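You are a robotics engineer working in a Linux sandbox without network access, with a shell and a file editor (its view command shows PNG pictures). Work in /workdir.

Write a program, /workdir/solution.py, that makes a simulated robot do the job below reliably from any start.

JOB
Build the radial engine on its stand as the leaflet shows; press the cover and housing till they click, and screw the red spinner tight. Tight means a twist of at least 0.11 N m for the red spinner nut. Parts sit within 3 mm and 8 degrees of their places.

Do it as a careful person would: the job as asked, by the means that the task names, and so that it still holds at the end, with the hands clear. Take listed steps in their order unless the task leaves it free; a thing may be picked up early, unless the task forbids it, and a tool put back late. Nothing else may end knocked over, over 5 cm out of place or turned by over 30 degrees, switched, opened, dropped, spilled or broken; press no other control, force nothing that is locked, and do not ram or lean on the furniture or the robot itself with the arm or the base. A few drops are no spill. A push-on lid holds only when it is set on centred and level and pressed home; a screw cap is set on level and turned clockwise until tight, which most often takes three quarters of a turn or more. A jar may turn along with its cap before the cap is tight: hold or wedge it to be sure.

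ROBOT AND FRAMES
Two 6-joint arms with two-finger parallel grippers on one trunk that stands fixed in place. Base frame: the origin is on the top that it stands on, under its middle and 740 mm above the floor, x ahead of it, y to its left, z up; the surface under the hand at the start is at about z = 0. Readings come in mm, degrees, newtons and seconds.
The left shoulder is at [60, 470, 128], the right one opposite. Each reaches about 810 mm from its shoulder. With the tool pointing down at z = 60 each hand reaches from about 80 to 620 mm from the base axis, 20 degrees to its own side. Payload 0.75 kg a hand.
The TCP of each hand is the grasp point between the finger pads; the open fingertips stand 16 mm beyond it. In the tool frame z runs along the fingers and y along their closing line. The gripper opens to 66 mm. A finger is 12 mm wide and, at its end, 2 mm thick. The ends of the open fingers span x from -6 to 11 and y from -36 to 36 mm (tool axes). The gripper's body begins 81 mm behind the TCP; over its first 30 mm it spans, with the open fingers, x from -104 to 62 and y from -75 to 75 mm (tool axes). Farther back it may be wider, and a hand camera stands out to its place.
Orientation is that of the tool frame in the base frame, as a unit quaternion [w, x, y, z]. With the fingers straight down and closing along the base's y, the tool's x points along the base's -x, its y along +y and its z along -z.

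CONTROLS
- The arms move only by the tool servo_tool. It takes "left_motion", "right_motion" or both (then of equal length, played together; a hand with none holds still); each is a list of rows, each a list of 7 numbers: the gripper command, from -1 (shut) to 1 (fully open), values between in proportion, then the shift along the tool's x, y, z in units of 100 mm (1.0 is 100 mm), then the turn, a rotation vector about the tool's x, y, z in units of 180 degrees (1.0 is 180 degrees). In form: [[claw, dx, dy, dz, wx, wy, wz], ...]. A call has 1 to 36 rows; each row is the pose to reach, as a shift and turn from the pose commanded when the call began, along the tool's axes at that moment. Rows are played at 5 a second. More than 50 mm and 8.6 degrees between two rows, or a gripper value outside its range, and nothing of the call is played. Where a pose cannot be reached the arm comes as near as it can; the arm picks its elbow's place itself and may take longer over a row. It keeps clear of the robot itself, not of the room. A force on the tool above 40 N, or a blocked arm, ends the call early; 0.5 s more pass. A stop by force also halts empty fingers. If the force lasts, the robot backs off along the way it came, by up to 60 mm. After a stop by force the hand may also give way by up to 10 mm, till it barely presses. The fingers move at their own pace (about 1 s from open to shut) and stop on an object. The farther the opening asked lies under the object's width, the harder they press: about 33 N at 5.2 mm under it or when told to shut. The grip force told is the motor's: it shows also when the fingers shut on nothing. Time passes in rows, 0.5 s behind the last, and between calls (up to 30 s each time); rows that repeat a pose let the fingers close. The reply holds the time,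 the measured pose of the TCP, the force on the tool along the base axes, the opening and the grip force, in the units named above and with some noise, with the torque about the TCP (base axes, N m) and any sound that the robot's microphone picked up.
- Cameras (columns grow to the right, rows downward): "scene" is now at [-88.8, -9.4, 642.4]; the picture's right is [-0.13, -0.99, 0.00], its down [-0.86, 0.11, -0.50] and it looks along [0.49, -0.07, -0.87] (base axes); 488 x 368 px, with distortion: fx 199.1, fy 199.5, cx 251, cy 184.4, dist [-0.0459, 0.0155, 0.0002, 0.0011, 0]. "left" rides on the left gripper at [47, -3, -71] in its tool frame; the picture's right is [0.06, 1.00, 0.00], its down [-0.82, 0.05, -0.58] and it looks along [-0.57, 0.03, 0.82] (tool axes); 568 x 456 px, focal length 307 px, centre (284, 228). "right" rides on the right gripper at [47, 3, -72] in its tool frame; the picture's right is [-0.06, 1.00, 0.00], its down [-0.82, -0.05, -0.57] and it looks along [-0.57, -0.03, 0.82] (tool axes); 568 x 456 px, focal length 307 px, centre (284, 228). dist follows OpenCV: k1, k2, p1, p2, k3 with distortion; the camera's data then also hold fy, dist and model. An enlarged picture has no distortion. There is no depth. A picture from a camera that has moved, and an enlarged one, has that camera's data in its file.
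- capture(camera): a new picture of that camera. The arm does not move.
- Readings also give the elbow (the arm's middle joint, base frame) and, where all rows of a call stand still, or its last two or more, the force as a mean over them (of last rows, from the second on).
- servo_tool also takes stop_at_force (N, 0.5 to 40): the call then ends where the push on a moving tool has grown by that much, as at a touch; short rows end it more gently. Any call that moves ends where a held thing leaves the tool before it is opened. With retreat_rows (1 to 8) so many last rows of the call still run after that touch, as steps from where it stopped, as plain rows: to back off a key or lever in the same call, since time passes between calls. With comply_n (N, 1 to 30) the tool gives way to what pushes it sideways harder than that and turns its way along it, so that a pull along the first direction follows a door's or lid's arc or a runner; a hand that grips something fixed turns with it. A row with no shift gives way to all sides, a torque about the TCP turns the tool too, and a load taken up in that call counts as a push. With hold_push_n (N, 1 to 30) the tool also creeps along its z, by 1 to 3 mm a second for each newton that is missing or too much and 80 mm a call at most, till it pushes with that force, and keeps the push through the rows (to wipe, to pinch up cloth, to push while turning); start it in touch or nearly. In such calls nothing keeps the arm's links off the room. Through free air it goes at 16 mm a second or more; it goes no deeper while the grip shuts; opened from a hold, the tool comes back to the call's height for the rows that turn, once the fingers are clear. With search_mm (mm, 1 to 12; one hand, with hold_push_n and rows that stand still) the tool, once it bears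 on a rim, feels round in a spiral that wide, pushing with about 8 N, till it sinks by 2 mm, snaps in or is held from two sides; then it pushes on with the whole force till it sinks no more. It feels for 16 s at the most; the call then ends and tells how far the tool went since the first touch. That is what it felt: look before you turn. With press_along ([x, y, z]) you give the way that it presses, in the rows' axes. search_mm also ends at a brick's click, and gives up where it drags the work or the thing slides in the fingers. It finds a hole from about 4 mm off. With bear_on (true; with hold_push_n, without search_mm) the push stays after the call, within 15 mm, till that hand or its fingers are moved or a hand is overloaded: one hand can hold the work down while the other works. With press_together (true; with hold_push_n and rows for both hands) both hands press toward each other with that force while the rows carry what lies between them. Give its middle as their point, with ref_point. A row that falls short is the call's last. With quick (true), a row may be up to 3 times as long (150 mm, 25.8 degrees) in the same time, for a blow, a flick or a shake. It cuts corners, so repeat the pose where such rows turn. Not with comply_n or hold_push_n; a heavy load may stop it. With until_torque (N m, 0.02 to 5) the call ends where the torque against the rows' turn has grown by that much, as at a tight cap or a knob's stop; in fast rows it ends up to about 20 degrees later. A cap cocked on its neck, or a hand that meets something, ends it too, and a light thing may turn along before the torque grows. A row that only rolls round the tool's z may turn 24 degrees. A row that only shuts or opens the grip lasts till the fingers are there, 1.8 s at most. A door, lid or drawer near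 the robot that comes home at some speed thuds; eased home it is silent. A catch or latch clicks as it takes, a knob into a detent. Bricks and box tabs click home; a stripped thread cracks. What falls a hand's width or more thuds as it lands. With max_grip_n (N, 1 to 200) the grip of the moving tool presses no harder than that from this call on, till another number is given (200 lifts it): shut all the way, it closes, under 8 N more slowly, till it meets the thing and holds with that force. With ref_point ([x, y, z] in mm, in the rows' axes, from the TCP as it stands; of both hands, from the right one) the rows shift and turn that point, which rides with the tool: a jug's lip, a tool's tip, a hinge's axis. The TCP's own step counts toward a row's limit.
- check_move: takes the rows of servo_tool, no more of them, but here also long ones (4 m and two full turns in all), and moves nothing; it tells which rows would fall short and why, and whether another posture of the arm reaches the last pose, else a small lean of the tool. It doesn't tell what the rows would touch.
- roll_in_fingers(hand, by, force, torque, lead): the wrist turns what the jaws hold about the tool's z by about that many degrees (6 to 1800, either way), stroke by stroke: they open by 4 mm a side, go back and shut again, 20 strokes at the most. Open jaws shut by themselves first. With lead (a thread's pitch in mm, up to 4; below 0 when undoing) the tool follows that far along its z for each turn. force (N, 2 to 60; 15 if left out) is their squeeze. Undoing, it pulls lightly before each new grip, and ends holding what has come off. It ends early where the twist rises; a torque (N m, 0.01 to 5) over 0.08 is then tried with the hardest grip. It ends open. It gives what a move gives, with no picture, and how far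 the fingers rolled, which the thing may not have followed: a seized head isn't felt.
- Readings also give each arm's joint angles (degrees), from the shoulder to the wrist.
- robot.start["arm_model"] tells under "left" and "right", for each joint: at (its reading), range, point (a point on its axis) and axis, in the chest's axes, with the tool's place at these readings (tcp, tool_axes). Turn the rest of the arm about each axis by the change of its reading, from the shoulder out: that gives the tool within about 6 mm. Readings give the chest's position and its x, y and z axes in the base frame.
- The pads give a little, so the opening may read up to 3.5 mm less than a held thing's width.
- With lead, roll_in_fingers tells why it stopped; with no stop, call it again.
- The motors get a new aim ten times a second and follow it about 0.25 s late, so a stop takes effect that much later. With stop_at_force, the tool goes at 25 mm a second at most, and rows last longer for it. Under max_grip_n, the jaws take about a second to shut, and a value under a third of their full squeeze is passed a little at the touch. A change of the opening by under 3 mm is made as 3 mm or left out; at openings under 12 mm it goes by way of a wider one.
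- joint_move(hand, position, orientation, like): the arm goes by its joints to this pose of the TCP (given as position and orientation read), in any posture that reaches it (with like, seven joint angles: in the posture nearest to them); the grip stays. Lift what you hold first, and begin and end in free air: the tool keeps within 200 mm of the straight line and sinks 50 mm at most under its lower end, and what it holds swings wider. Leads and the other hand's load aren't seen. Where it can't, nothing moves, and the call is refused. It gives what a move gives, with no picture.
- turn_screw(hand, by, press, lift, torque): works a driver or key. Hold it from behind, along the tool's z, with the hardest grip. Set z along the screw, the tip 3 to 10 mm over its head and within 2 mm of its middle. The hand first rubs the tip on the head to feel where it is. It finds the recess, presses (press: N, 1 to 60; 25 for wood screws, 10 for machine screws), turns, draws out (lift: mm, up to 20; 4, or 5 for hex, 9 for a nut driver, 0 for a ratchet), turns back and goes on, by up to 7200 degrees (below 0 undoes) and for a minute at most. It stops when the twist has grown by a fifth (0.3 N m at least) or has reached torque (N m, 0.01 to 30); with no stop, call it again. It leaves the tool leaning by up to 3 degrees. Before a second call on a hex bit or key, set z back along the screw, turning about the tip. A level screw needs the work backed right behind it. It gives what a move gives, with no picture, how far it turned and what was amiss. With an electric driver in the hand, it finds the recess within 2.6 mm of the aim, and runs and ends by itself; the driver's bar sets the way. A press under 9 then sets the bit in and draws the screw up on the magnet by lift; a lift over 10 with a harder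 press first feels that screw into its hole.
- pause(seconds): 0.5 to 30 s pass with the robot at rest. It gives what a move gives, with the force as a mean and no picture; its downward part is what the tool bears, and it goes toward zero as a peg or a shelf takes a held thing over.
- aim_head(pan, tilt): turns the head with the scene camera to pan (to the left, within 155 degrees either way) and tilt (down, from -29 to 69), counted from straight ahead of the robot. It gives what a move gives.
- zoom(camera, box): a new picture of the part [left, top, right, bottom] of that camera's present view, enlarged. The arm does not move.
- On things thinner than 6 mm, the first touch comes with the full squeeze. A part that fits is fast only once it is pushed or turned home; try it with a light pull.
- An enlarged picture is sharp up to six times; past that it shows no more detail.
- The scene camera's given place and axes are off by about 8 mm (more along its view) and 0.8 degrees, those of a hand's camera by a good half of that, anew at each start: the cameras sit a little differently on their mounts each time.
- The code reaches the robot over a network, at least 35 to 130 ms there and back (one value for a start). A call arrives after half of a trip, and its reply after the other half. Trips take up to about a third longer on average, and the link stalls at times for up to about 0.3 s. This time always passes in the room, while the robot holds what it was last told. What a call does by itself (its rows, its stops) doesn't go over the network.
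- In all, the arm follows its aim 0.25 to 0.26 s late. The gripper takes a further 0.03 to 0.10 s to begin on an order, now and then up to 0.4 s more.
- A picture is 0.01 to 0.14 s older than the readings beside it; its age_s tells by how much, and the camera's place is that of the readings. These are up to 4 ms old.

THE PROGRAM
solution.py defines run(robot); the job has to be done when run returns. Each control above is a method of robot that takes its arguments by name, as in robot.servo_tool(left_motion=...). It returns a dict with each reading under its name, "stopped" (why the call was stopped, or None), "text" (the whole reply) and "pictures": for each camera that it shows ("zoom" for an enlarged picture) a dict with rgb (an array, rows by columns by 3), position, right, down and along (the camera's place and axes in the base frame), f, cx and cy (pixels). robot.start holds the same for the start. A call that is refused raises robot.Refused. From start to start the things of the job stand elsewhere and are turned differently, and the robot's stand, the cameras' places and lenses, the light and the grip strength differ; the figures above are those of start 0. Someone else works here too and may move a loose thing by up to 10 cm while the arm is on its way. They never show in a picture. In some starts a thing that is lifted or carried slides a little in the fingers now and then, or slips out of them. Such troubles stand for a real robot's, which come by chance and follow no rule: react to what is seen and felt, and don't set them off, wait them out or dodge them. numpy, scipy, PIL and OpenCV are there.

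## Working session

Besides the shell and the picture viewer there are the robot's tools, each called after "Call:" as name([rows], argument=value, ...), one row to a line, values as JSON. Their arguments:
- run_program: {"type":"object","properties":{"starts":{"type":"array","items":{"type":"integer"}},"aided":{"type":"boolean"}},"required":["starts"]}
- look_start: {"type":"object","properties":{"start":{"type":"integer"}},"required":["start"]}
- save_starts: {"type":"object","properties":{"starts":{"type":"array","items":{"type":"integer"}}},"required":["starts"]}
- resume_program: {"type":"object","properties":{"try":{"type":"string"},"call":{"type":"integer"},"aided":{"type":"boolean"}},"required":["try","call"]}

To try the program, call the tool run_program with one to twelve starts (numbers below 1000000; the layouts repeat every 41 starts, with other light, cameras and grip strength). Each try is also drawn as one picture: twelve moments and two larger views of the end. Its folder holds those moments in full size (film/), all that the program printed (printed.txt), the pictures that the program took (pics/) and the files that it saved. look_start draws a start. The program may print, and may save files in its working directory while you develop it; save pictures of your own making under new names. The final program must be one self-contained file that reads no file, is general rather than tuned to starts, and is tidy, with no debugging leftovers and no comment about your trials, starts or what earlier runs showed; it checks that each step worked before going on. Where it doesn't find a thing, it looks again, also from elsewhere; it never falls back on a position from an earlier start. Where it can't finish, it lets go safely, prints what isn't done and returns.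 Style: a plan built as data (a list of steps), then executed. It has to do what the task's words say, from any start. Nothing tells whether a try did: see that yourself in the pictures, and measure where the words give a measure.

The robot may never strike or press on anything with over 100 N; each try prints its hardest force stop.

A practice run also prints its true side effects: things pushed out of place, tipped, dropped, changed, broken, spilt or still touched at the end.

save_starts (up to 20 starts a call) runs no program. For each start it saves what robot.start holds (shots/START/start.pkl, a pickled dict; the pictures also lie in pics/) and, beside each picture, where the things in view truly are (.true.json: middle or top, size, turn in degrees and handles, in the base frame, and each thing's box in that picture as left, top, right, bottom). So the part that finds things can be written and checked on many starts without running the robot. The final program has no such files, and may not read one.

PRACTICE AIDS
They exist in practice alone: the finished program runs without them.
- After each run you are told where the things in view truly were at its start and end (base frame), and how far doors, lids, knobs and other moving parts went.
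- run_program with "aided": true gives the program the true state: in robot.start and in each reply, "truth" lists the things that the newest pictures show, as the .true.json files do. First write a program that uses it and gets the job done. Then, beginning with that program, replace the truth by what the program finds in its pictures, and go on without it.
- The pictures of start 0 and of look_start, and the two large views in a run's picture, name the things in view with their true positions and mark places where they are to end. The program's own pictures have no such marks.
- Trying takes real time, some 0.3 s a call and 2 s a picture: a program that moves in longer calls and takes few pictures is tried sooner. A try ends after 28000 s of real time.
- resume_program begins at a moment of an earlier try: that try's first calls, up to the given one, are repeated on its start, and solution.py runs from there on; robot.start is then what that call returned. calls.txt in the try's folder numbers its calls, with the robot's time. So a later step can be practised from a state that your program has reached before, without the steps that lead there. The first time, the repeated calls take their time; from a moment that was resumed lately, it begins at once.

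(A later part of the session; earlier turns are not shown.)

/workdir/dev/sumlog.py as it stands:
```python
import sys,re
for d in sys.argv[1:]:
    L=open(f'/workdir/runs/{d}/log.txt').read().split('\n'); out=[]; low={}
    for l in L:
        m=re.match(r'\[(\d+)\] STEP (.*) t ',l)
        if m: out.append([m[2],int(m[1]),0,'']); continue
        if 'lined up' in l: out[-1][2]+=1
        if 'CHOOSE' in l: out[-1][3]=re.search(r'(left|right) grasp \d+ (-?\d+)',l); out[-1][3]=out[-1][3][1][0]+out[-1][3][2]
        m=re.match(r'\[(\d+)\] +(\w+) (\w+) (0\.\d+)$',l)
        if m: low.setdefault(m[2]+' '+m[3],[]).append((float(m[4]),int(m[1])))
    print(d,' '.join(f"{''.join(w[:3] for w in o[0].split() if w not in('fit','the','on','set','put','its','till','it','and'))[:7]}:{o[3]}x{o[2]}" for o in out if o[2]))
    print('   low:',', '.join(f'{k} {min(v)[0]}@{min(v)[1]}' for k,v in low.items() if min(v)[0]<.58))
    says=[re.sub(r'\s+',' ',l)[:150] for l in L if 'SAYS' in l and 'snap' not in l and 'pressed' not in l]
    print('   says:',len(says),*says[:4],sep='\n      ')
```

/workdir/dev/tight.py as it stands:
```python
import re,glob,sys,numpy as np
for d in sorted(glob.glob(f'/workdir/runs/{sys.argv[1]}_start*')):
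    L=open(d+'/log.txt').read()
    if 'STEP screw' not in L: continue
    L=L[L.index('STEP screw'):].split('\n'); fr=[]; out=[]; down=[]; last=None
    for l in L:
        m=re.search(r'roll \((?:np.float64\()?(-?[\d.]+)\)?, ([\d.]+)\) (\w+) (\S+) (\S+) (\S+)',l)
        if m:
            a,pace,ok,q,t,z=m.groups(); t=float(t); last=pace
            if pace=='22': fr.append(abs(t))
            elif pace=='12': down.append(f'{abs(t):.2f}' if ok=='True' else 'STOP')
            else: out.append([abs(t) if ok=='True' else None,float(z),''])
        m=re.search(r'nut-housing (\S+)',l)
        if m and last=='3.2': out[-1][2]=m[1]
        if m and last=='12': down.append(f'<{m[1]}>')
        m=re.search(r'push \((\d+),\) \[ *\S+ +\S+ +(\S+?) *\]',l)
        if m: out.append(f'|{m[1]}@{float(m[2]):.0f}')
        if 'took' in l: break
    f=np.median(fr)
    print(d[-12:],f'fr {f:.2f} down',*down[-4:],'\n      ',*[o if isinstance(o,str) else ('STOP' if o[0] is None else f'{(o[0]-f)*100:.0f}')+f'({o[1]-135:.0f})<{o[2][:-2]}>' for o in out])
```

Call:
run_program(starts=[207,209,210,213,215,217,220,222,224,246,247,253], aided=true)

```text
start 207: the program ran to its end; ended at 1008 s after 773 calls; force stops 0; side effects: none; picture: runs/043_start207/film.png
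truly, at the start (base frame, mm): finned cylinder middle [517.0, 390.0, 17.0], turned 165.0 degrees; finned cylinder middle [437.0, 355.0, 18.0], turned 93.0 degrees; finned cylinder middle [436.0, 231.0, 18.0], turned -16.0 degrees; finned cylinder middle [471.0, 284.0, 18.0], turned -25.0 degrees; finned cylinder middle [325.0, 306.0, 18.0], turned 59.0 degrees; finned cylinder middle [387.0, 171.0, 18.0], turned -47.0 degrees; finned cylinder middle [245.0, 377.0, 18.0], turned 38.0 degrees; planet gear middle [484.0, -105.0, 12.0], turned -162.0 degrees; planet gear middle [516.0, -236.0, 12.0], turned 149.0 degrees; planet gear middle [350.0, -405.0, 12.0], turned -73.0 degrees; planet gear middle [528.0, -349.0, 9.0], turned 67.0 degrees; wooden propeller middle [212.0, -173.0, 12.0], turned -40.0 degrees; crankcase cover middle [445.0, -190.0, 18.0], turned -90.0 degrees; blue gear housing middle [438.0, -427.0, 35.0], turned 80.0 degrees; red spinner nut middle [194.0, -5.0, 21.0], turned 106.0 degrees; engine stand middle [372.0, 15.0, 40.0], turned -90.0 degrees
truly, at the end (base frame, mm): finned cylinder middle [360.0, -46.0, 58.0], turned -102.0 degrees; finned cylinder middle [412.0, -34.0, 58.0], turned -52.0 degrees; finned cylinder middle [435.0, 15.0, 58.0], turned 1.0 degrees; finned cylinder middle [318.0, 42.0, 58.0], turned 155.0 degrees; finned cylinder middle [318.0, -12.0, 58.0], turned -154.0 degrees; finned cylinder middle [361.0, 75.0, 58.0], turned 101.0 degrees; finned cylinder middle [413.0, 63.0, 58.0], turned 50.0 degrees; wooden propeller middle [373.0, 14.0, 127.0], turned 88.0 degrees; crankcase cover middle [374.0, 15.0, 80.0], turned -2.0 degrees; blue gear housing middle [374.0, 14.0, 110.0], turned 135.0 degrees; red spinner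 nut middle [374.0, 14.0, 150.0], turned -130.0 degrees; grass pack middle [241.0, -655.0, 12.0], turned -91.0 degrees; putty pack middle [309.0, -655.0, 14.0], turned -90.0 degrees; pigment set middle [171.0, -668.0, 17.0], turned -92.0 degrees; red tray middle [300.0, 665.0, 14.0], turned -90.0 degrees; address label middle [330.0, -810.0, 75.0], turned -90.0 degrees
[192] Trouble: the cylinder is not where it was.
[192] failed: fit cylinder 5
[736] The spinner took 0.30 N m.
[773] The engine is built.
[773] end t 1007.9 real 2419

start 209: the program ran to its end; ended at 982 s after 757 calls; force stops 0; side effects: none; picture: runs/043_start209/film.png
truly, at the start (base frame, mm): finned cylinder middle [538.0, 364.0, 16.0], turned 163.0 degrees; finned cylinder middle [508.0, 436.0, 17.0], turned 108.0 degrees; finned cylinder middle [413.0, 204.0, 18.0], turned -143.0 degrees; finned cylinder middle [382.0, 363.0, 18.0], turned -166.0 degrees; finned cylinder middle [331.0, 286.0, 18.0], turned -18.0 degrees; finned cylinder middle [341.0, 172.0, 18.0], turned 73.0 degrees; finned cylinder middle [243.0, 363.0, 18.0], turned 142.0 degrees; planet gear middle [344.0, -107.0, 12.0], turned -44.0 degrees; planet gear middle [485.0, -283.0, 12.0], turned -131.0 degrees; planet gear middle [381.0, -337.0, 12.0], turned 159.0 degrees; wooden propeller middle [244.0, -371.0, 12.0], turned 84.0 degrees; crankcase cover middle [445.0, -190.0, 18.0], turned -90.0 degrees; blue gear housing middle [499.0, -369.0, 37.0], turned -123.0 degrees; red spinner nut middle [213.0, 264.0, 21.0], turned -16.0 degrees; engine stand middle [372.0, 15.0, 40.0], turned -90.0 degrees; cream work board middle [355.0, 15.0, 3.0], turned -90.0 degrees
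truly, at the end (base frame, mm): finned cylinder middle [358.0, 76.0, 58.0], turned 102.0 degrees; finned cylinder middle [410.0, -34.0, 58.0], turned -52.0 degrees; finned cylinder middle [434.0, 15.0, 58.0], turned -1.0 degrees; finned cylinder middle [316.0, 42.0, 58.0], turned 154.0 degrees; finned cylinder middle [411.0, 63.0, 58.0], turned 51.0 degrees; finned cylinder middle [315.0, -11.0, 58.0], turned -155.0 degrees; finned cylinder middle [357.0, -45.0, 58.0], turned -103.0 degrees; wooden propeller middle [371.0, 15.0, 127.0], turned -93.0 degrees; crankcase cover middle [371.0, 15.0, 80.0], turned -3.0 degrees; blue gear housing middle [371.0, 15.0, 110.0], turned 149.0 degrees; red spinner nut middle [371.0, 15.0, 150.0], turned 132.0 degrees; grass pack middle [241.0, -655.0, 12.0], turned -91.0 degrees; putty pack middle [309.0, -655.0, 14.0], turned -90.0 degrees; red tray middle [300.0, 665.0, 14.0], turned -90.0 degrees; pigment set middle [171.0, -668.0, 17.0], turned -92.0 degrees; address label middle [330.0, -810.0, 75.0], turned -90.0 degrees
[720] The spinner took 0.19 N m.
[757] The engine is built.
[757] end t 982.3 real 2251

start 210: the program ran to its end; ended at 1114 s after 835 calls; force stops 0; side effects: none; picture: runs/043_start210/film.png
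truly, at the start (base frame, mm): finned cylinder middle [456.0, 349.0, 18.0], turned 71.0 degrees; finned cylinder middle [318.0, 259.0, 18.0], turned -85.0 degrees; finned cylinder middle [483.0, 205.0, 18.0], turned 122.0 degrees; finned cylinder middle [376.0, 274.0, 18.0], turned 112.0 degrees; finned cylinder middle [524.0, 356.0, 17.0], turned -129.0 degrees; finned cylinder middle [415.0, 173.0, 18.0], turned -90.0 degrees; finned cylinder middle [303.0, 415.0, 18.0], turned -24.0 degrees; planet gear middle [379.0, 141.0, 12.0], turned 167.0 degrees; planet gear middle [402.0, -404.0, 12.0], turned -151.0 degrees; planet gear middle [326.0, -255.0, 12.0], turned -136.0 degrees; planet gear middle [448.0, -272.0, 12.0], turned 160.0 degrees; wooden propeller middle [242.0, -64.0, 12.0], turned -85.0 degrees; crankcase cover middle [367.0, -157.0, 18.0], turned -47.0 degrees; blue gear housing middle [481.0, -401.0, 37.0], turned 163.0 degrees; red spinner nut middle [132.0, 72.0, 16.0], turned -69.0 degrees; engine stand middle [372.0, 15.0, 40.0], turned -90.0 degrees
truly, at the end (base frame, mm): finned cylinder middle [359.0, 77.0, 58.0], turned 103.0 degrees; finned cylinder middle [411.0, 65.0, 58.0], turned 51.0 degrees; finned cylinder middle [317.0, 43.0, 58.0], turned 154.0 degrees; finned cylinder middle [358.0, -44.0, 58.0], turned -104.0 degrees; finned cylinder middle [434.0, 17.0, 58.0], turned 1.0 degrees; finned cylinder middle [411.0, -32.0, 58.0], turned -52.0 degrees; finned cylinder middle [317.0, -10.0, 58.0], turned -154.0 degrees; wooden propeller middle [373.0, 17.0, 127.0], turned -88.0 degrees; crankcase cover middle [372.0, 16.0, 80.0], turned 88.0 degrees; blue gear housing middle [372.0, 16.0, 110.0], turned 109.0 degrees; red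 spinner nut middle [372.0, 16.0, 150.0], turned -163.0 degrees; grass pack middle [241.0, -655.0, 12.0], turned -91.0 degrees; putty pack middle [309.0, -655.0, 14.0], turned -90.0 degrees; pigment set middle [171.0, -668.0, 17.0], turned -92.0 degrees; address label middle [330.0, -810.0, 75.0], turned -90.0 degrees; red tray middle [300.0, 665.0, 14.0], turned -90.0 degrees
[133] Trouble: the cylinder is not where it was.
[133] failed: fit cylinder 3
[796] The spinner took 0.15 N m.
[835] The engine is built.
[835] end t 1113.5 real 2396

start 213: the program ran to its end; ended at 980 s after 767 calls; force stops 0; side effects: none; picture: runs/043_start213/film.png
truly, at the start (base frame, mm): finned cylinder middle [493.0, 461.0, 16.0], turned -66.0 degrees; finned cylinder middle [315.0, 293.0, 18.0], turned 46.0 degrees; finned cylinder middle [448.0, 171.0, 18.0], turned 22.0 degrees; finned cylinder middle [354.0, 420.0, 18.0], turned 25.0 degrees; finned cylinder middle [583.0, 383.0, 13.0], turned -134.0 degrees; finned cylinder middle [497.0, 109.0, 18.0], turned -91.0 degrees; finned cylinder middle [70.0, 174.0, 13.0], turned -131.0 degrees; planet gear middle [330.0, 172.0, 12.0], turned 17.0 degrees; planet gear middle [359.0, -384.0, 12.0], turned -154.0 degrees; planet gear middle [533.0, -244.0, 7.0], turned 73.0 degrees; planet gear middle [312.0, -349.0, 12.0], turned 124.0 degrees; wooden propeller middle [197.0, -212.0, 12.0], turned -58.0 degrees; crankcase cover middle [430.0, -205.0, 18.0], turned -179.0 degrees; blue gear housing middle [455.0, -404.0, 37.0], turned -131.0 degrees; red spinner nut middle [249.0, 105.0, 21.0], turned -154.0 degrees; engine stand middle [372.0, 15.0, 40.0], turned -90.0 degrees
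truly, at the end (base frame, mm): finned cylinder middle [435.0, 15.0, 58.0], turned -1.0 degrees; finned cylinder middle [317.0, 43.0, 58.0], turned 154.0 degrees; finned cylinder middle [317.0, -11.0, 58.0], turned -155.0 degrees; finned cylinder middle [359.0, 76.0, 58.0], turned 102.0 degrees; finned cylinder middle [359.0, -45.0, 58.0], turned -103.0 degrees; finned cylinder middle [411.0, -33.0, 58.0], turned -52.0 degrees; finned cylinder middle [411.0, 64.0, 58.0], turned 51.0 degrees; wooden propeller middle [372.0, 15.0, 127.0], turned 86.0 degrees; crankcase cover middle [372.0, 15.0, 80.0], turned -93.0 degrees; blue gear housing middle [372.0, 15.0, 110.0], turned -169.0 degrees; red spinner nut middle [372.0, 15.0, 150.0], turned -9.0 degrees; grass pack middle [241.0, -655.0, 12.0], turned -91.0 degrees; putty pack middle [309.0, -655.0, 14.0], turned -90.0 degrees; pigment set middle [171.0, -668.0, 17.0], turned -92.0 degrees; red tray middle [300.0, 665.0, 14.0], turned -90.0 degrees; address label middle [330.0, -810.0, 75.0], turned -90.0 degrees
[472] Trouble: the fingers do not get round the gear.
[472] failed: fit gear 4
[730] The spinner took 0.15 N m.
[767] The engine is built.
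[767] end t 980.0 real 2264

start 215: the program ran to its end; ended at 938 s after 751 calls; force stops 0; side effects: none; picture: runs/043_start215/film.png
truly, at the start (base frame, mm): finned cylinder middle [465.0, 292.0, 18.0], turned 180.0 degrees; finned cylinder middle [504.0, 421.0, 18.0], turned -43.0 degrees; finned cylinder middle [496.0, 206.0, 18.0], turned 93.0 degrees; finned cylinder middle [428.0, 383.0, 18.0], turned 139.0 degrees; finned cylinder middle [326.0, 243.0, 18.0], turned -115.0 degrees; finned cylinder middle [402.0, 180.0, 18.0], turned 74.0 degrees; finned cylinder middle [199.0, 148.0, 18.0], turned -151.0 degrees; planet gear middle [460.0, -109.0, 12.0], turned 86.0 degrees; planet gear middle [312.0, -402.0, 12.0], turned 112.0 degrees; wooden propeller middle [227.0, -374.0, 12.0], turned -107.0 degrees; crankcase cover middle [445.0, -190.0, 18.0], turned -90.0 degrees; blue gear housing middle [340.0, -239.0, 37.0], turned 86.0 degrees; red spinner nut middle [225.0, 383.0, 21.0], turned 86.0 degrees; engine stand middle [372.0, 15.0, 40.0], turned -90.0 degrees; cream work board middle [355.0, 15.0, 3.0], turned -90.0 degrees; radial engine leaflet middle [630.0, 15.0, 133.0], turned -90.0 degrees
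truly, at the end (base frame, mm): finned cylinder middle [318.0, 44.0, 58.0], turned 154.0 degrees; finned cylinder middle [361.0, -43.0, 58.0], turned -102.0 degrees; finned cylinder middle [413.0, -31.0, 58.0], turned -50.0 degrees; finned cylinder middle [318.0, -10.0, 58.0], turned -154.0 degrees; finned cylinder middle [436.0, 18.0, 58.0], turned 0.0 degrees; finned cylinder middle [412.0, 66.0, 58.0], turned 52.0 degrees; finned cylinder middle [360.0, 78.0, 58.0], turned 103.0 degrees; wooden propeller middle [374.0, 17.0, 127.0], turned -90.0 degrees; crankcase cover middle [374.0, 17.0, 80.0], turned -2.0 degrees; blue gear housing middle [374.0, 17.0, 110.0], turned 57.0 degrees; red spinner nut middle [374.0, 17.0, 150.0], turned -154.0 degrees; grass pack middle [241.0, -655.0, 12.0], turned -91.0 degrees; putty pack middle [309.0, -655.0, 14.0], turned -90.0 degrees; pigment set middle [171.0, -668.0, 17.0], turned -92.0 degrees; red tray middle [300.0, 665.0, 14.0], turned -90.0 degrees; address label middle [330.0, -810.0, 75.0], turned -90.0 degrees
[712] The spinner took 0.17 N m.
[751] The engine is built.
[751] end t 937.6 real 2226

start 217: the program ran to its end; ended at 922 s after 745 calls; force stops 0; side effects: none; picture: runs/043_start217/film.png
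truly, at the start (base frame, mm): finned cylinder middle [442.0, 267.0, 18.0], turned -16.0 degrees; finned cylinder middle [504.0, 378.0, 18.0], turned -173.0 degrees; finned cylinder middle [457.0, 159.0, 18.0], turned -60.0 degrees; finned cylinder middle [324.0, 457.0, 13.0], turned 2.0 degrees; finned cylinder middle [404.0, 331.0, 18.0], turned 18.0 degrees; finned cylinder middle [330.0, 212.0, 18.0], turned -136.0 degrees; finned cylinder middle [243.0, 91.0, 18.0], turned -103.0 degrees; planet gear middle [317.0, -118.0, 12.0], turned 44.0 degrees; planet gear middle [360.0, -378.0, 12.0], turned 38.0 degrees; planet gear middle [415.0, -422.0, 9.0], turned 69.0 degrees; planet gear middle [417.0, -382.0, 12.0], turned -83.0 degrees; wooden propeller middle [197.0, -255.0, 12.0], turned -116.0 degrees; crankcase cover middle [463.0, -149.0, 18.0], turned 78.0 degrees; blue gear housing middle [429.0, -272.0, 37.0], turned -104.0 degrees; red spinner nut middle [230.0, -59.0, 21.0], turned 25.0 degrees; engine stand middle [372.0, 15.0, 40.0], turned -90.0 degrees
truly, at the end (base frame, mm): finned cylinder middle [434.0, 15.0, 58.0], turned 0.0 degrees; finned cylinder middle [359.0, 76.0, 58.0], turned 102.0 degrees; finned cylinder middle [358.0, -46.0, 58.0], turned -103.0 degrees; finned cylinder middle [411.0, 63.0, 58.0], turned 51.0 degrees; finned cylinder middle [316.0, 42.0, 58.0], turned 154.0 degrees; finned cylinder middle [316.0, -12.0, 58.0], turned -155.0 degrees; finned cylinder middle [411.0, -33.0, 58.0], turned -52.0 degrees; wooden propeller middle [372.0, 15.0, 127.0], turned 87.0 degrees; crankcase cover middle [372.0, 15.0, 80.0], turned 178.0 degrees; blue gear housing middle [372.0, 15.0, 110.0], turned -37.0 degrees; red spinner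 nut middle [372.0, 15.0, 150.0], turned 93.0 degrees; grass pack middle [241.0, -655.0, 12.0], turned -91.0 degrees; putty pack middle [309.0, -655.0, 14.0], turned -90.0 degrees; red tray middle [300.0, 665.0, 14.0], turned -90.0 degrees; pigment set middle [171.0, -668.0, 17.0], turned -92.0 degrees; address label middle [330.0, -810.0, 75.0], turned -90.0 degrees
[120] Trouble: the cylinder is not where it was.
[120] failed: fit cylinder 3
[706] The spinner took 0.30 N m.
[745] The engine is built.
[745] end t 922.0 real 2224

start 220: the program ran to its end; ended at 1006 s after 782 calls; force stops 0; side effects: none; picture: runs/043_start220/film.png
truly, at the start (base frame, mm): finned cylinder middle [380.0, 371.0, 18.0], turned 45.0 degrees; finned cylinder middle [331.0, 308.0, 18.0], turned -5.0 degrees; finned cylinder middle [484.0, 198.0, 18.0], turned 175.0 degrees; finned cylinder middle [513.0, 385.0, 17.0], turned 167.0 degrees; finned cylinder middle [330.0, 253.0, 18.0], turned 92.0 degrees; finned cylinder middle [349.0, 169.0, 18.0], turned 92.0 degrees; finned cylinder middle [210.0, 98.0, 18.0], turned 107.0 degrees; planet gear middle [334.0, -99.0, 12.0], turned 119.0 degrees; planet gear middle [349.0, -284.0, 12.0], turned -126.0 degrees; planet gear middle [403.0, -320.0, 12.0], turned 159.0 degrees; planet gear middle [447.0, -400.0, 12.0], turned -23.0 degrees; wooden propeller middle [193.0, -260.0, 12.0], turned -20.0 degrees; crankcase cover middle [435.0, -170.0, 18.0], turned 119.0 degrees; blue gear housing middle [336.0, -425.0, 36.0], turned -81.0 degrees; red spinner nut middle [157.0, 95.0, 16.0], turned -105.0 degrees; engine stand middle [372.0, 15.0, 40.0], turned -90.0 degrees
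truly, at the end (base frame, mm): finned cylinder middle [359.0, 76.0, 58.0], turned 103.0 degrees; finned cylinder middle [317.0, -11.0, 58.0], turned -154.0 degrees; finned cylinder middle [317.0, 43.0, 58.0], turned 154.0 degrees; finned cylinder middle [411.0, -33.0, 58.0], turned -51.0 degrees; finned cylinder middle [411.0, 64.0, 58.0], turned 51.0 degrees; finned cylinder middle [359.0, -45.0, 58.0], turned -102.0 degrees; wooden propeller middle [372.0, 16.0, 127.0], turned 92.0 degrees; crankcase cover middle [372.0, 16.0, 80.0], turned 178.0 degrees; blue gear housing middle [372.0, 16.0, 110.0], turned -94.0 degrees; red spinner nut middle [372.0, 16.0, 150.0], turned -91.0 degrees; grass pack middle [241.0, -655.0, 12.0], turned -91.0 degrees; red tray middle [300.0, 665.0, 14.0], turned -90.0 degrees; putty pack middle [309.0, -655.0, 14.0], turned -90.0 degrees; pigment set middle [171.0, -668.0, 17.0], turned -92.0 degrees; address label middle [330.0, -810.0, 75.0], turned -90.0 degrees; wheel set middle [100.0, -668.0, 15.0], turned -90.0 degrees
[261] put down cylinder [240.21  97.79   5.     0.     0.    60.96]
[755] The spinner took 0.16 N m.
[782] The engine is built.
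[782] end t 1006.3 real 2273

start 222: the program ran to its end; ended at 974 s after 761 calls; force stops 0; side effects: none; picture: runs/043_start222/film.png
truly, at the start (base frame, mm): finned cylinder middle [350.0, 464.0, 16.0], turned -87.0 degrees; finned cylinder middle [533.0, 318.0, 15.0], turned 99.0 degrees; finned cylinder middle [451.0, 222.0, 18.0], turned -52.0 degrees; finned cylinder middle [461.0, 453.0, 16.0], turned 119.0 degrees; finned cylinder middle [431.0, 370.0, 18.0], turned -66.0 degrees; finned cylinder middle [362.0, 182.0, 18.0], turned 171.0 degrees; finned cylinder middle [227.0, 454.0, 16.0], turned -97.0 degrees; planet gear middle [356.0, -189.0, 12.0], turned -177.0 degrees; planet gear middle [333.0, -427.0, 7.0], turned 169.0 degrees; planet gear middle [372.0, -413.0, 12.0], turned -148.0 degrees; planet gear middle [316.0, -267.0, 12.0], turned -111.0 degrees; wooden propeller middle [220.0, -37.0, 12.0], turned -85.0 degrees; crankcase cover middle [445.0, -190.0, 18.0], turned -90.0 degrees; blue gear housing middle [425.0, -323.0, 37.0], turned 28.0 degrees; red spinner nut middle [208.0, 240.0, 21.0], turned 168.0 degrees; putty pack middle [309.0, -655.0, 14.0], turned -90.0 degrees
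truly, at the end (base frame, mm): finned cylinder middle [410.0, 64.0, 58.0], turned 51.0 degrees; finned cylinder middle [358.0, 76.0, 58.0], turned 103.0 degrees; finned cylinder middle [434.0, 16.0, 58.0], turned 0.0 degrees; finned cylinder middle [411.0, -32.0, 58.0], turned -51.0 degrees; finned cylinder middle [316.0, -11.0, 58.0], turned -155.0 degrees; finned cylinder middle [358.0, -45.0, 58.0], turned -103.0 degrees; finned cylinder middle [316.0, 43.0, 58.0], turned 154.0 degrees; wooden propeller middle [371.0, 16.0, 127.0], turned -92.0 degrees; crankcase cover middle [371.0, 16.0, 80.0], turned -2.0 degrees; blue gear housing middle [372.0, 16.0, 110.0], turned 96.0 degrees; red spinner nut middle [372.0, 16.0, 150.0], turned -19.0 degrees; grass pack middle [241.0, -655.0, 12.0], turned -91.0 degrees; putty pack middle [309.0, -655.0, 14.0], turned -90.0 degrees; pigment set middle [171.0, -668.0, 17.0], turned -92.0 degrees; red tray middle [300.0, 665.0, 14.0], turned -90.0 degrees; address label middle [330.0, -810.0, 75.0], turned -90.0 degrees
[52] Trouble: the cylinder is not where it was.
[52] failed: fit cylinder 1
[724] The spinner took 0.30 N m.
[761] The engine is built.
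[761] end t 974.3 real 2173

start 224: the program ran to its end; ended at 1002 s after 807 calls; force stops 0; side effects: none; picture: runs/043_start224/film.png
truly, at the start (base frame, mm): finned cylinder middle [423.0, 458.0, 16.0], turned -99.0 degrees; finned cylinder middle [499.0, 358.0, 18.0], turned 139.0 degrees; finned cylinder middle [454.0, 157.0, 18.0], turned 91.0 degrees; finned cylinder middle [535.0, 436.0, 16.0], turned -178.0 degrees; finned cylinder middle [317.0, 308.0, 18.0], turned -22.0 degrees; finned cylinder middle [343.0, 221.0, 18.0], turned 158.0 degrees; finned cylinder middle [263.0, 420.0, 18.0], turned 162.0 degrees; planet gear middle [495.0, 87.0, 12.0], turned 95.0 degrees; planet gear middle [531.0, -300.0, 7.0], turned 139.0 degrees; planet gear middle [472.0, -295.0, 12.0], turned -159.0 degrees; planet gear middle [370.0, -376.0, 12.0], turned 8.0 degrees; wooden propeller middle [181.0, -253.0, 11.0], turned 1.0 degrees; crankcase cover middle [445.0, -190.0, 18.0], turned -90.0 degrees; blue gear housing middle [494.0, -385.0, 37.0], turned 53.0 degrees; red spinner nut middle [299.0, -110.0, 21.0], turned -148.0 degrees; engine stand middle [372.0, 15.0, 40.0], turned -90.0 degrees
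truly, at the end (base frame, mm): finned cylinder middle [316.0, 42.0, 58.0], turned 154.0 degrees; finned cylinder middle [411.0, 64.0, 58.0], turned 51.0 degrees; finned cylinder middle [411.0, -33.0, 58.0], turned -52.0 degrees; finned cylinder middle [434.0, 15.0, 58.0], turned -1.0 degrees; finned cylinder middle [359.0, 76.0, 58.0], turned 102.0 degrees; finned cylinder middle [316.0, -12.0, 58.0], turned -154.0 degrees; finned cylinder middle [359.0, -45.0, 58.0], turned -103.0 degrees; wooden propeller middle [372.0, 14.0, 127.0], turned -93.0 degrees; crankcase cover middle [372.0, 15.0, 80.0], turned -2.0 degrees; blue gear housing middle [373.0, 15.0, 110.0], turned 105.0 degrees; red spinner nut middle [373.0, 15.0, 150.0], turned 57.0 degrees; putty pack middle [309.0, -655.0, 14.0], turned -90.0 degrees; grass pack middle [241.0, -655.0, 12.0], turned -91.0 degrees; red tray middle [300.0, 665.0, 14.0], turned -90.0 degrees; pigment set middle [171.0, -668.0, 17.0], turned -92.0 degrees; address label middle [330.0, -810.0, 75.0], turned -90.0 degrees
[640] put down spinner [229.34 -71.26   5.     0.     0.    -0.28]
[782] The spinner took 0.28 N m.
[807] The engine is built.
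[807] end t 1001.9 real 2236

start 246: the program ran to its end; ended at 985 s after 744 calls; force stops 0; side effects: none; picture: runs/043_start246/film.png
truly, at the start (base frame, mm): finned cylinder middle [412.0, 372.0, 18.0], turned -38.0 degrees; finned cylinder middle [519.0, 304.0, 17.0], turned 137.0 degrees; finned cylinder middle [423.0, 230.0, 18.0], turned 6.0 degrees; finned cylinder middle [315.0, 415.0, 18.0], turned -14.0 degrees; finned cylinder middle [310.0, 301.0, 18.0], turned -84.0 degrees; finned cylinder middle [320.0, 209.0, 18.0], turned 93.0 degrees; finned cylinder middle [225.0, 386.0, 18.0], turned -36.0 degrees; planet gear middle [331.0, -182.0, 12.0], turned -91.0 degrees; wooden propeller middle [171.0, -311.0, 9.0], turned -166.0 degrees; crankcase cover middle [434.0, -141.0, 18.0], turned -2.0 degrees; blue gear housing middle [482.0, -351.0, 37.0], turned 112.0 degrees; red spinner nut middle [256.0, -90.0, 21.0], turned 94.0 degrees; engine stand middle [372.0, 15.0, 40.0], turned -90.0 degrees; cream work board middle [355.0, 15.0, 3.0], turned -90.0 degrees; radial engine leaflet middle [630.0, 15.0, 133.0], turned -90.0 degrees
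truly, at the end (base frame, mm): finned cylinder middle [317.0, -11.0, 58.0], turned -154.0 degrees; finned cylinder middle [317.0, 43.0, 58.0], turned 154.0 degrees; finned cylinder middle [359.0, -45.0, 58.0], turned -103.0 degrees; finned cylinder middle [359.0, 76.0, 58.0], turned 103.0 degrees; finned cylinder middle [411.0, -33.0, 58.0], turned -51.0 degrees; finned cylinder middle [434.0, 16.0, 58.0], turned -1.0 degrees; finned cylinder middle [411.0, 64.0, 58.0], turned 51.0 degrees; wooden propeller middle [372.0, 15.0, 127.0], turned 86.0 degrees; crankcase cover middle [372.0, 16.0, 80.0], turned 88.0 degrees; blue gear housing middle [372.0, 16.0, 110.0], turned 65.0 degrees; red spinner nut middle [372.0, 16.0, 150.0], turned -90.0 degrees; putty pack middle [309.0, -655.0, 14.0], turned -90.0 degrees; grass pack middle [241.0, -655.0, 12.0], turned -91.0 degrees; red tray middle [300.0, 665.0, 14.0], turned -90.0 degrees; pigment set middle [171.0, -668.0, 17.0], turned -92.0 degrees; address label middle [330.0, -810.0, 75.0], turned -90.0 degrees
[591] put down spinner [236.67  13.49   5.     0.     0.    -0.72]
[721] The spinner took 0.30 N m.
[744] The engine is built.
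[744] end t 985.3 real 2217

start 247: the program ran to its end; ended at 1069 s after 801 calls; force stops 0; side effects: none; picture: runs/043_start247/film.png
truly, at the start (base frame, mm): finned cylinder middle [472.0, 289.0, 18.0], turned 92.0 degrees; finned cylinder middle [421.0, 304.0, 18.0], turned -54.0 degrees; finned cylinder middle [491.0, 121.0, 18.0], turned 111.0 degrees; finned cylinder middle [509.0, 403.0, 17.0], turned 176.0 degrees; finned cylinder middle [390.0, 388.0, 18.0], turned 76.0 degrees; finned cylinder middle [398.0, 163.0, 18.0], turned 144.0 degrees; finned cylinder middle [198.0, 255.0, 18.0], turned -84.0 degrees; planet gear middle [363.0, -116.0, 12.0], turned -69.0 degrees; planet gear middle [410.0, -427.0, 7.0], turned -31.0 degrees; planet gear middle [484.0, -253.0, 12.0], turned 129.0 degrees; planet gear middle [368.0, -412.0, 12.0], turned -74.0 degrees; wooden propeller middle [219.0, -228.0, 12.0], turned -41.0 degrees; crankcase cover middle [464.0, -156.0, 18.0], turned 84.0 degrees; blue gear housing middle [502.0, -362.0, 37.0], turned 135.0 degrees; red spinner nut middle [219.0, 72.0, 21.0], turned -23.0 degrees; engine stand middle [372.0, 15.0, 40.0], turned -90.0 degrees
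truly, at the end (base frame, mm): finned cylinder middle [411.0, -33.0, 58.0], turned -52.0 degrees; finned cylinder middle [317.0, -11.0, 58.0], turned -154.0 degrees; finned cylinder middle [360.0, 76.0, 58.0], turned 101.0 degrees; finned cylinder middle [360.0, -45.0, 58.0], turned -102.0 degrees; finned cylinder middle [412.0, 64.0, 58.0], turned 51.0 degrees; finned cylinder middle [435.0, 15.0, 58.0], turned -1.0 degrees; finned cylinder middle [318.0, 43.0, 58.0], turned 154.0 degrees; wooden propeller middle [373.0, 15.0, 127.0], turned -93.0 degrees; crankcase cover middle [373.0, 16.0, 80.0], turned 177.0 degrees; blue gear housing middle [373.0, 16.0, 110.0], turned 21.0 degrees; red spinner nut middle [373.0, 16.0, 150.0], turned -17.0 degrees; grass pack middle [241.0, -655.0, 12.0], turned -91.0 degrees; putty pack middle [309.0, -655.0, 14.0], turned -90.0 degrees; red tray middle [300.0, 665.0, 14.0], turned -90.0 degrees; pigment set middle [171.0, -668.0, 17.0], turned -92.0 degrees; address label middle [330.0, -810.0, 75.0], turned -90.0 degrees
[760] The spinner took 0.16 N m.
[801] The engine is built.
[801] end t 1069.3 real 2425

start 253: the program ran to its end; ended at 1000 s after 795 calls; force stops 0; side effects: none; picture: runs/043_start253/film.png
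truly, at the start (base frame, mm): finned cylinder middle [528.0, 323.0, 16.0], turned 54.0 degrees; finned cylinder middle [501.0, 458.0, 16.0], turned -76.0 degrees; finned cylinder middle [469.0, 151.0, 18.0], turned -33.0 degrees; finned cylinder middle [340.0, 453.0, 16.0], turned 143.0 degrees; finned cylinder middle [423.0, 361.0, 18.0], turned -174.0 degrees; finned cylinder middle [385.0, 159.0, 18.0], turned -108.0 degrees; finned cylinder middle [250.0, 144.0, 18.0], turned 150.0 degrees; planet gear middle [504.0, -48.0, 12.0], turned -136.0 degrees; planet gear middle [389.0, -260.0, 12.0], turned 6.0 degrees; planet gear middle [372.0, -344.0, 12.0], turned 52.0 degrees; planet gear middle [351.0, -398.0, 12.0], turned -172.0 degrees; wooden propeller middle [189.0, -264.0, 12.0], turned 127.0 degrees; crankcase cover middle [445.0, -190.0, 18.0], turned -90.0 degrees; blue gear housing middle [528.0, -327.0, 36.0], turned -117.0 degrees; red spinner nut middle [226.0, 263.0, 21.0], turned -26.0 degrees; engine stand middle [372.0, 15.0, 40.0], turned -90.0 degrees
truly, at the end (base frame, mm): finned cylinder middle [316.0, -11.0, 58.0], turned -155.0 degrees; finned cylinder middle [410.0, 65.0, 58.0], turned 51.0 degrees; finned cylinder middle [410.0, -33.0, 58.0], turned -52.0 degrees; finned cylinder middle [316.0, 43.0, 58.0], turned 154.0 degrees; finned cylinder middle [434.0, 15.0, 58.0], turned 0.0 degrees; finned cylinder middle [358.0, 76.0, 58.0], turned 102.0 degrees; finned cylinder middle [358.0, -45.0, 58.0], turned -103.0 degrees; wooden propeller middle [372.0, 16.0, 127.0], turned 90.0 degrees; crankcase cover middle [371.0, 16.0, 80.0], turned -2.0 degrees; blue gear housing middle [371.0, 16.0, 110.0], turned -92.0 degrees; red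 spinner nut middle [371.0, 16.0, 150.0], turned 118.0 degrees; putty pack middle [309.0, -655.0, 14.0], turned -90.0 degrees; grass pack middle [241.0, -655.0, 12.0], turned -91.0 degrees; red tray middle [300.0, 665.0, 14.0], turned -90.0 degrees; pigment set middle [171.0, -668.0, 17.0], turned -92.0 degrees; address label middle [330.0, -810.0, 75.0], turned -90.0 degrees
[416] Trouble: the gear is not in the fingers.
[416] failed: fit gear 2
[756] The spinner took 0.18 N m.
[795] The engine is built.
[795] end t 999.9 real 2221
```

```bash
cd /workdir && python3 dev/sumlog.py $(ls runs | grep 043) | cut -c1-260; python3 dev/tight.py 043 | cut -c1-220; python3 dev/held.py 043 | tail -30 | cut -c1-220
```

```text
043_start207 cyl1:l0x1 cyl2:l0x1 cyl3:l0x1 cyl4:l0x1 cyl5:l10x1 cyl6:l18x2 cyl7:l-10x1 cov:r10x1 gea1:r-10x1 gea2:r-10x1 gea3:r-10x1 gea4:r-10x1 hou:r-10x1 pro:r-18x1 staspit:l0x1
   low: locate cylinder 0.35@189, see_engine stand 0.47@261, see_both stand 0.44@261
   says:
      4
      [641] servo_tool SAYS ['heard: pop, pop']
      [719] servo_tool SAYS ['stopped in row 27 (left hand): the torque grew by the amount asked; the commanded pose is now the measured one']
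      [733] servo_tool SAYS ['stopped in row 8 (left hand): the torque grew by the amount asked; the commanded pose is now the measured one']
      [735] servo_tool SAYS ['stopped in row 3 (left hand): the torque grew by the amount asked; the commanded pose is now the measured one']
043_start209 cyl1:l0x1 cyl2:l0x1 cyl3:l0x1 cyl4:l10x1 cyl5:l18x1 cyl6:l-18x1 cyl7:l10x1 cov:r10x1 gea1:r-10x1 gea2:r-10x1 gea3:r18x1 gea4:r18x1 hou:r-10x1 pro:r-18x2 staspit:l0x1
   low: see_engine stand 0.5@676, see_both stand 0.44@436
   says:
      0
043_start210 cyl1:l0x1 cyl2:l0x1 cyl3:l0x1 cyl4:l0x1 cyl5:l18x1 cyl6:l18x1 cyl7:l18x2 cov:r10x1 gea1:r-10x1 gea2:l0x1 gea3:r-10x1 gea4:r18x1 hou:r-10x1 pro:r-18x2 staspit:l0x1
   low: locate cylinder 0.07@133, see_engine stand 0.56@293, see_both stand 0.48@326
   says:
      2
      [766] servo_tool SAYS ['stopped in row 13 (left hand): the torque grew by the amount asked; the commanded pose is now the measured one']
      [795] servo_tool SAYS ['stopped in row 8 (left hand): the torque grew by the amount asked; the commanded pose is now the measured one']
043_start213 cyl1:l0x2 cyl2:l0x1 cyl3:l0x1 cyl4:l0x1 cyl5:l10x1 cyl6:l18x1 cyl7:l18x1 cov:r10x1 gea1:r-10x1 gea2:r-10x1 gea3:l10x1 gea4:r18x1 hou:r-10x1 pro:r-18x1 staspit:l0x1
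   low: see_engine stand 0.52@248, see_both stand 0.53@248
   says:
      1
      [707] servo_tool SAYS ['stopped in row 26 (left hand): the torque grew by the amount asked; the commanded pose is now the measured one']
043_start215 cyl1:l0x1 cyl2:l0x1 cyl3:l0x1 cyl4:l-10x1 cyl5:l18x1 cyl6:l18x1 cyl7:l18x1 cov:r10x1 gea1:r-26x2 gea2:r-10x1 gea3:r18x1 gea4:r18x1 hou:r-10x1 pro:r-18x1 staspit:l0x1
   low: see_engine stand 0.53@674
   says:
      1
      [682] servo_tool SAYS ['stopped in row 26 (left hand): the torque grew by the amount asked; the commanded pose is now the measured one']
043_start217 cyl1:l0x1 cyl2:l0x1 cyl3:l0x1 cyl4:l0x1 cyl5:l10x1 cyl6:l18x1 cyl7:l18x1 cov:r10x1 gea1:r-10x1 gea2:r-10x1 gea3:r18x1 gea4:r18x1 hou:r-10x1 pro:r-18x1 staspit:l0x1
   low: locate cylinder 0.15@120, see_engine stand 0.52@681
   says:
      4
      [615] servo_tool SAYS ['heard: pop']
      [689] servo_tool SAYS ['stopped in row 26 (left hand): the torque grew by the amount asked; the commanded pose is now the measured one']
      [703] servo_tool SAYS ['stopped in row 6 (left hand): the torque grew by the amount asked; the commanded pose is now the measured one']
      [705] servo_tool SAYS ['stopped in row 3 (left hand): the torque grew by the amount asked; the commanded pose is now the measured one']
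043_start220 cyl1:l0x1 cyl2:l0x1 cyl3:l0x1 cyl4:r10x1 cyl5:l18x1 cyl6:l18x1 cyl7:l0x1 cov:r10x1 gea1:r0x1 gea2:r-10x1 gea3:r-10x1 gea4:r18x1 hou:r-10x1 pro:r-10x2 staspit:l0x1
   low: 
   says:
      2
      [714] servo_tool SAYS ['stopped in row 26 (left hand): the torque grew by the amount asked; the commanded pose is now the measured one']
      [754] servo_tool SAYS ['stopped in row 8 (left hand): the torque grew by the amount asked; the commanded pose is now the measured one']
043_start222 cyl1:l0x1 cyl2:l0x1 cyl3:l0x1 cyl4:l-18x1 cyl5:l10x1 cyl6:l18x1 cyl7:l18x1 cov:r10x1 gea1:r-10x1 gea2:r-10x1 gea3:r18x1 gea4:r18x1 hou:r-10x2 pro:l10x1 staspit:l0x1
   low: locate cylinder 0.07@52, see_engine stand 0.53@686
   says:
      3
      [694] servo_tool SAYS ['heard: pop']
      [721] servo_tool SAYS ['stopped in row 5 (left hand): the torque grew by the amount asked; the commanded pose is now the measured one']
      [723] servo_tool SAYS ['stopped in row 3 (left hand): the torque grew by the amount asked; the commanded pose is now the measured one']
043_start224 cyl1:l0x1 cyl2:l0x1 cyl3:l0x1 cyl4:l18x1 cyl5:l-18x1 cyl6:l-18x1 cyl7:l-18x1 cov:r10x1 gea1:r-10x1 gea2:r-10x5 gea3:l10x1 gea4:r18x1 hou:r-10x1 pro:r-18x1 staspit:l0x1
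   low: see_engine stand 0.55@378, see_both stand 0.51@413
   says:
      3
      [665] servo_tool SAYS ['heard: pop']
      [765] servo_tool SAYS ['stopped in row 27 (left hand): the torque grew by the amount asked; the commanded pose is now the measured one']
      [779] servo_tool SAYS ['stopped in row 7 (left hand): the torque grew by the amount asked; the commanded pose is now the measured one']
043_start246 cyl1:l0x1 cyl2:l0x1 cyl3:l0x1 cyl4:l0x1 cyl5:l18x1 cyl6:l18x1 cyl7:l18x1 cov:r10x1 gea1:r-10x1 gea2:r-10x1 gea3:r18x1 gea4:r18x1 hou:r-10x1 pro:r-18x1 staspit:l0x1
   low: see_engine stand 0.51@437, see_both stand 0.48@437
   says:
      2
      [718] servo_tool SAYS ['stopped in row 7 (left hand): the torque grew by the amount asked; the commanded pose is now the measured one']
      [720] servo_tool SAYS ['stopped in row 3 (left hand): the torque grew by the amount asked; the commanded pose is now the measured one']
043_start247 cyl1:l0x1 cyl2:l0x1 cyl3:l0x2 cyl4:l0x1 cyl5:l18x1 cyl6:l-18x1 cyl7:l-10x1 cov:r10x1 gea1:r-10x1 gea2:r-10x1 gea3:r-18x3 gea4:r18x2 hou:r-10x1 pro:r-18x1 staspit:l0x1
   low: see_load cylinder 0.53@199, see_engine stand 0.51@712, see_load spinner 0.52@645
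   says:
      1
      [726] servo_tool SAYS ['stopped in row 25 (left hand): the torque grew by the amount asked; the commanded pose is now the measured one']
043_start253 cyl1:l0x1 cyl2:l0x2 cyl3:l0x1 cyl4:l0x1 cyl5:l18x1 cyl6:l18x2 cyl7:l18x1 cov:r10x1 gea1:r-10x1 gea2:r-10x1 gea3:r18x1 gea4:r18x1 hou:r-18x1 pro:r-18x1 staspit:l0x1
   low: see_engine stand 0.5@710, see_both stand 0.0@553
   says:
      0
043_start207 fr 0.10 down 0.13 <17.0> STOP <95.0> 
       |9@136 STOP(-1)<95> STOP(-1)<95>
043_start209 fr 0.07 down 0.08 <267.0> 0.25 <346.0> 
       |9@138 19(1)<343> 15(-2)<342> |9@136 5(-0)<343> 19(-1)<343>
043_start210 fr 0.08 down 0.09 <227.0> STOP <88.0> 
       |9@138 15(2)<88> 14(0)<88> 11(-1)<88> |9@138 STOP(2)<88>
043_start213 fr 0.08 down 0.11 <88.0> STOP <161.0> 
       |9@137 16(1)<160> 12(0)<161> 22(-2)<160>
043_start215 fr 0.10 down 0.16 <75.0> STOP <151.0> 
       |9@138 11(1)<149> 19(0)<148> |9@133 17(-2)<149> 16(-2)<148>
043_start217 fr 0.10 down 0.16 <45.0> STOP <131.0> 
       |9@134 STOP(-1)<130> STOP(-1)<130>
043_start220 fr 0.11 down 0.10 <285.0> STOP <3.0> 
       |9@138 8(2)<3> 4(-1)<3> |9@138 12(1)<3> 16(0)<2> |9@135 STOP(-1)<3>
043_start222 fr 0.08 down 0.11 <176.0> 0.19 <245.0> 
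       |9@136 11(-0)<245> 1(-4)<245> |9@135 STOP(0)<245> STOP(0)<245>
043_start224 fr 0.10 down 0.13 <224.0> STOP <312.0> 
       |9@135 STOP(-1)<312> 28(-2)<312>
043_start246 fr 0.11 down 0.13 <140.0> 0.18 <205.0> 
       |9@135 STOP(-0)<205> STOP(-0)<205>
043_start247 fr 0.09 down 0.11 <247.0> STOP <323.0> 
       |9@138 13(2)<323> 10(1)<322> 7(-0)<322> |9@133 7(-3)<322> 16(-3)<322> 27(-5)<323>
043_start253 fr 0.08 down 0.15 <137.0> 0.17 <227.0> 
       |9@136 12(1)<214> 18(1)<210> 22(0)<210>
cylinder 85 z [1.8 3.5 4.2 4.7 5.2 6.  9.2] xy [3.3 5.1 6. ]
cover 12 z [12.  12.  12.8 13.3 13.6 14.1 14.3] xy [0.5 2.2 2.5]
gear 49 z [1.9 3.6 4.8 5.3 6.  7.2 9. ] xy [0.7 1.5 1.8]
housing 12 z [31.9 31.9 32.3 32.5 32.6 33.3 33.6] xy [0.4 1.1 1.1]
propeller 12 z [3.9 4.  4.3 4.8 5.4 6.9 7.6] xy [1.  1.9 2.1]
spinner 14 z [0.  0.1 1.8 2.2 3.2 4.7 5.3] xy [4.5 5.9 6.1]
('043_start207', '423', array([ 526.6, -339.7,    4.1,   -0.1,   19.1,   -3.1]), 'right', -10, array([-0.3, -0.5,  8.4,  3.3, -8. , 47.2]), False, 17.6)
('043_start247', '488', array([ 414.4, -436.9,   -1. ,   -0.2,    0.1,    2.7]), 'right', 18, array([ 0.3,  0.1,  9. , -5.8, 17.2, 36.6]), False, 17.0)
cylinder 0:5.4±0.5(5) 2:5.0±0.0(1) 4:4.2±0.5(6) 5:4.6±0.7(31) 6:4.5±1.1(22) 7:5.2±0.4(8) 8:4.4±0.6(2)
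cover 4:14.3±0.0(1) 5:13.2±0.5(8) 6:13.0±1.0(2) 7:12.7±0.0(1)
gear -9:8.1±0.9(2) 0:6.8±0.0(2) 2:5.0±0.0(2) 4:4.8±1.1(7) 5:4.9±0.5(12) 6:5.2±1.0(17) 7:5.5±0.5(2) 8:7.1±0.0(1)
housing 2:32.4±0.0(1) 4:32.3±0.0(1) 5:32.0±0.1(2) 6:32.9±0.5(4) 8:31.9±0.0(1)
propeller 5:4.2±0.2(3) 6:4.7±0.2(3) 7:5.8±0.4(3)
spinner 0:4.8±0.5(2) 4:2.0±0.0(1) 5:1.9±1.3(7) 6:2.2±1.0(4)
('043_start207', '423', array([ 526.6, -339.7,    4.1,   -0.1,   19.1,   -3.1]), 'right', -10, array([-0.3, -0.5,  8.4,  3.3, -8. , 47.2]), False, 17.6)
('043_start213', '389', array([ 365.1, -381.2,    8.4,    0. ,   -0.4,    9. ]), 'right', -10, array([ 0. ,  0. ,  7.1,  4.5, -9.7, 53.2]), False, 16.9)
('043_start215', '392', array([455.3, -96.1,   4.9,   0.6,   0.1,  -7.6]), 'right', -10, array([-0.1, -1.3,  2.9,  6.8, -7.5, 83. ]), False, 17.6)
('043_start217', '475', array([ 413.6, -414.5,    4.6,   19.9,    0.2,    1.7]), 'right', 18, array([-0.3, -0.2,  7.1, -6.6, 18.2, 42.5]), False, 17.4)
('043_start224', '500', array([ 519.8, -298.1,   -0.5,   -0.3,   -0.3,   -7.1]), 'right', 18, array([ -1.1,   0.8,   7.2, -23.5,   8.2, 143.3]), False, 17.1)
('043_start246', '345', array([ 310.6, -430.3,    0.3,    0.5,    0. ,   13.1]), 'right', -10, array([-0.7, -0.7,  6.8,  4.5, -9.5, 46.6]), False, 17.4)
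('043_start247', '488', array([ 414.4, -436.9,   -1. ,   -0.2,    0.1,    2.7]), 'right', 18, array([ 0.3,  0.1,  9. , -5.8, 17.2, 36.6]), False, 17.0)
('043_start253', '504', array([494.1, -48.5,   6.7,   0.1,  -0.2,   1.2]), 'right', 18, array([  -0.4,   -1.5,    1.9,   17.6,   13.3, -104.2]), False, 17.1)
```

```bash
cd /workdir && grep -n -B32 "gear is not in the fingers" runs/043_start253/log.txt | cut -c1-200; echo; grep -n -B22 "do not get round" runs/043_start213/log.txt | cut -c1-200
```

```text
286-[376]    home_in [-0.05  0.29 -0.09 -0.03  0.02  0.06] [0.4 1.2 3.1]
287-[378]    grip (0,) 17.1
288-[382]       see_load gear 0.77
289-[382]    held [  0.54   0.09   4.58   0.87 -10.89  12.91] 17.1
290-[387]    home_in [ 0.06 -0.06 -0.31 -0.13 -0.07 -0.02] [0.4 0.9 3.5]
291-[389]       see_load gear 0.80
292-[389]    held [  0.67   0.11   5.06   1.12 -10.81  12.77] 17.1
293-[389]       see_engine stand 0.78
294-[389]       see_both stand 0.83
295-[389]    both: stand [359.53  14.54   0.65   0.01   0.02   0.18] rel [ 0.11  0.58 19.93 -0.73  0.25 -0.17]
296-[391]    lined up [-0.02 -0.37  2.58 -0.22 -0.32  0.16]
297-[392]    sink [6.6] [0.1 0.8 2.7] load z 85.1
298-[394]       see_load gear 0.78
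299-[394]    held [  0.63   0.09   4.94   0.87 -10.95  12.88] 17.1
300-[394]       see_engine stand 0.78
301-[394]       see_both stand 0.85
302-[394]    both: stand [359.62  14.34   0.28  -0.04  -0.01   0.23] rel [-0.34 -0.24  6.78  0.25  0.08 -0.07]
303-[397]       see_load gear 0.79
304-[397]    held [  0.58   0.07   4.7    0.79 -10.95  13.08] 17.1
305-[397]       see_engine stand 0.79
306-[397]       see_both stand 0.82
307-[397]    both: stand [359.77  14.41   0.13  -0.05   0.02   0.26] rel [-0.17 -0.26  0.05  0.31  0.09 -0.31]
308-[399]    grip (27.1,) 27.0
309-[403]       see_engine stand 0.76
310-[403]       see_seat gear 0.76
311-[403]    seat [-0.1  -0.31  0.35  0.25 -0.49 -0.41]
312-[403] STEP fit gear 2 t 425.4 real 754
313-[403]   CHOOSE gear [ 361.07 -344.26    5.      0.      0.      0.02] seat 180 right grasp 0 -10
314-[406]       locate gear 0.83
315-[406]   CHOOSE gear [ 363.37 -344.66    6.98   -0.03   -0.82    8.38] seat 180 right grasp 0 -10
316-[410]    home_in [ 0.32  0.01 -0.65 -0.03  0.3  -0.07] [0.  0.9 2.3]
317-[412]    grip (0,) 0.0
318:[416] Trouble: the gear is not in the fingers.

352-[448]    sink [8.4] [-6.2  9.  -1.6] load z 82.3
353-[450]       see_load gear 0.68
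354-[450]    held [ 0.64 -0.01  4.85 -0.97  8.6   7.23] 17.4
355-[450]       see_engine stand 0.64
356-[450]       see_both stand 0.71
357-[450]    both: stand [372.83  18.52   0.51  -0.12   0.18   1.26] rel [ 0.1  -0.36  3.93 -0.56  1.19 -0.29]
358-[453]       see_load gear 0.72
359-[453]    held [ 0.98  0.02  5.23 -1.34  7.99  7.27] 17.4
360-[453]       see_engine stand 0.65
361-[453]       see_both stand 0.71
362-[453]    both: stand [372.87  18.78   0.46   0.08   0.18   1.41] rel [-0.96 -0.14 -0.49  0.12  1.25 -0.3 ]
363-[455]    grip (27.4,) 27.4
364-[459]       see_engine stand 0.65
365-[459]       see_seat gear 0.74
366-[459]    seat [ 0.02 -0.32  0.9  -0.01  0.59  0.57]
367-[459] STEP fit gear 4 t 550.6 real 1160
368-[459]   CHOOSE gear [ 529.98 -237.42    5.      0.      0.      0.04] seat 90 right grasp 150 18
369-[464]       locate gear 0.75
370-[464]   CHOOSE gear [ 538.29 -239.5     2.08   -0.16   -0.5     4.53] seat 90 right grasp 165 18
371-[467]       locate gear 0.78
372-[467]   CHOOSE gear [ 538.16 -239.39    2.37   -0.34   -0.38    4.42] seat 90 right grasp 165 18
373-[471]    home_in [ 0.12 -0.3  -0.09 -0.11 -0.01 -0.07] [0.7 0.1 2.8]
374:[472] Trouble: the fingers do not get round the gear.
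```

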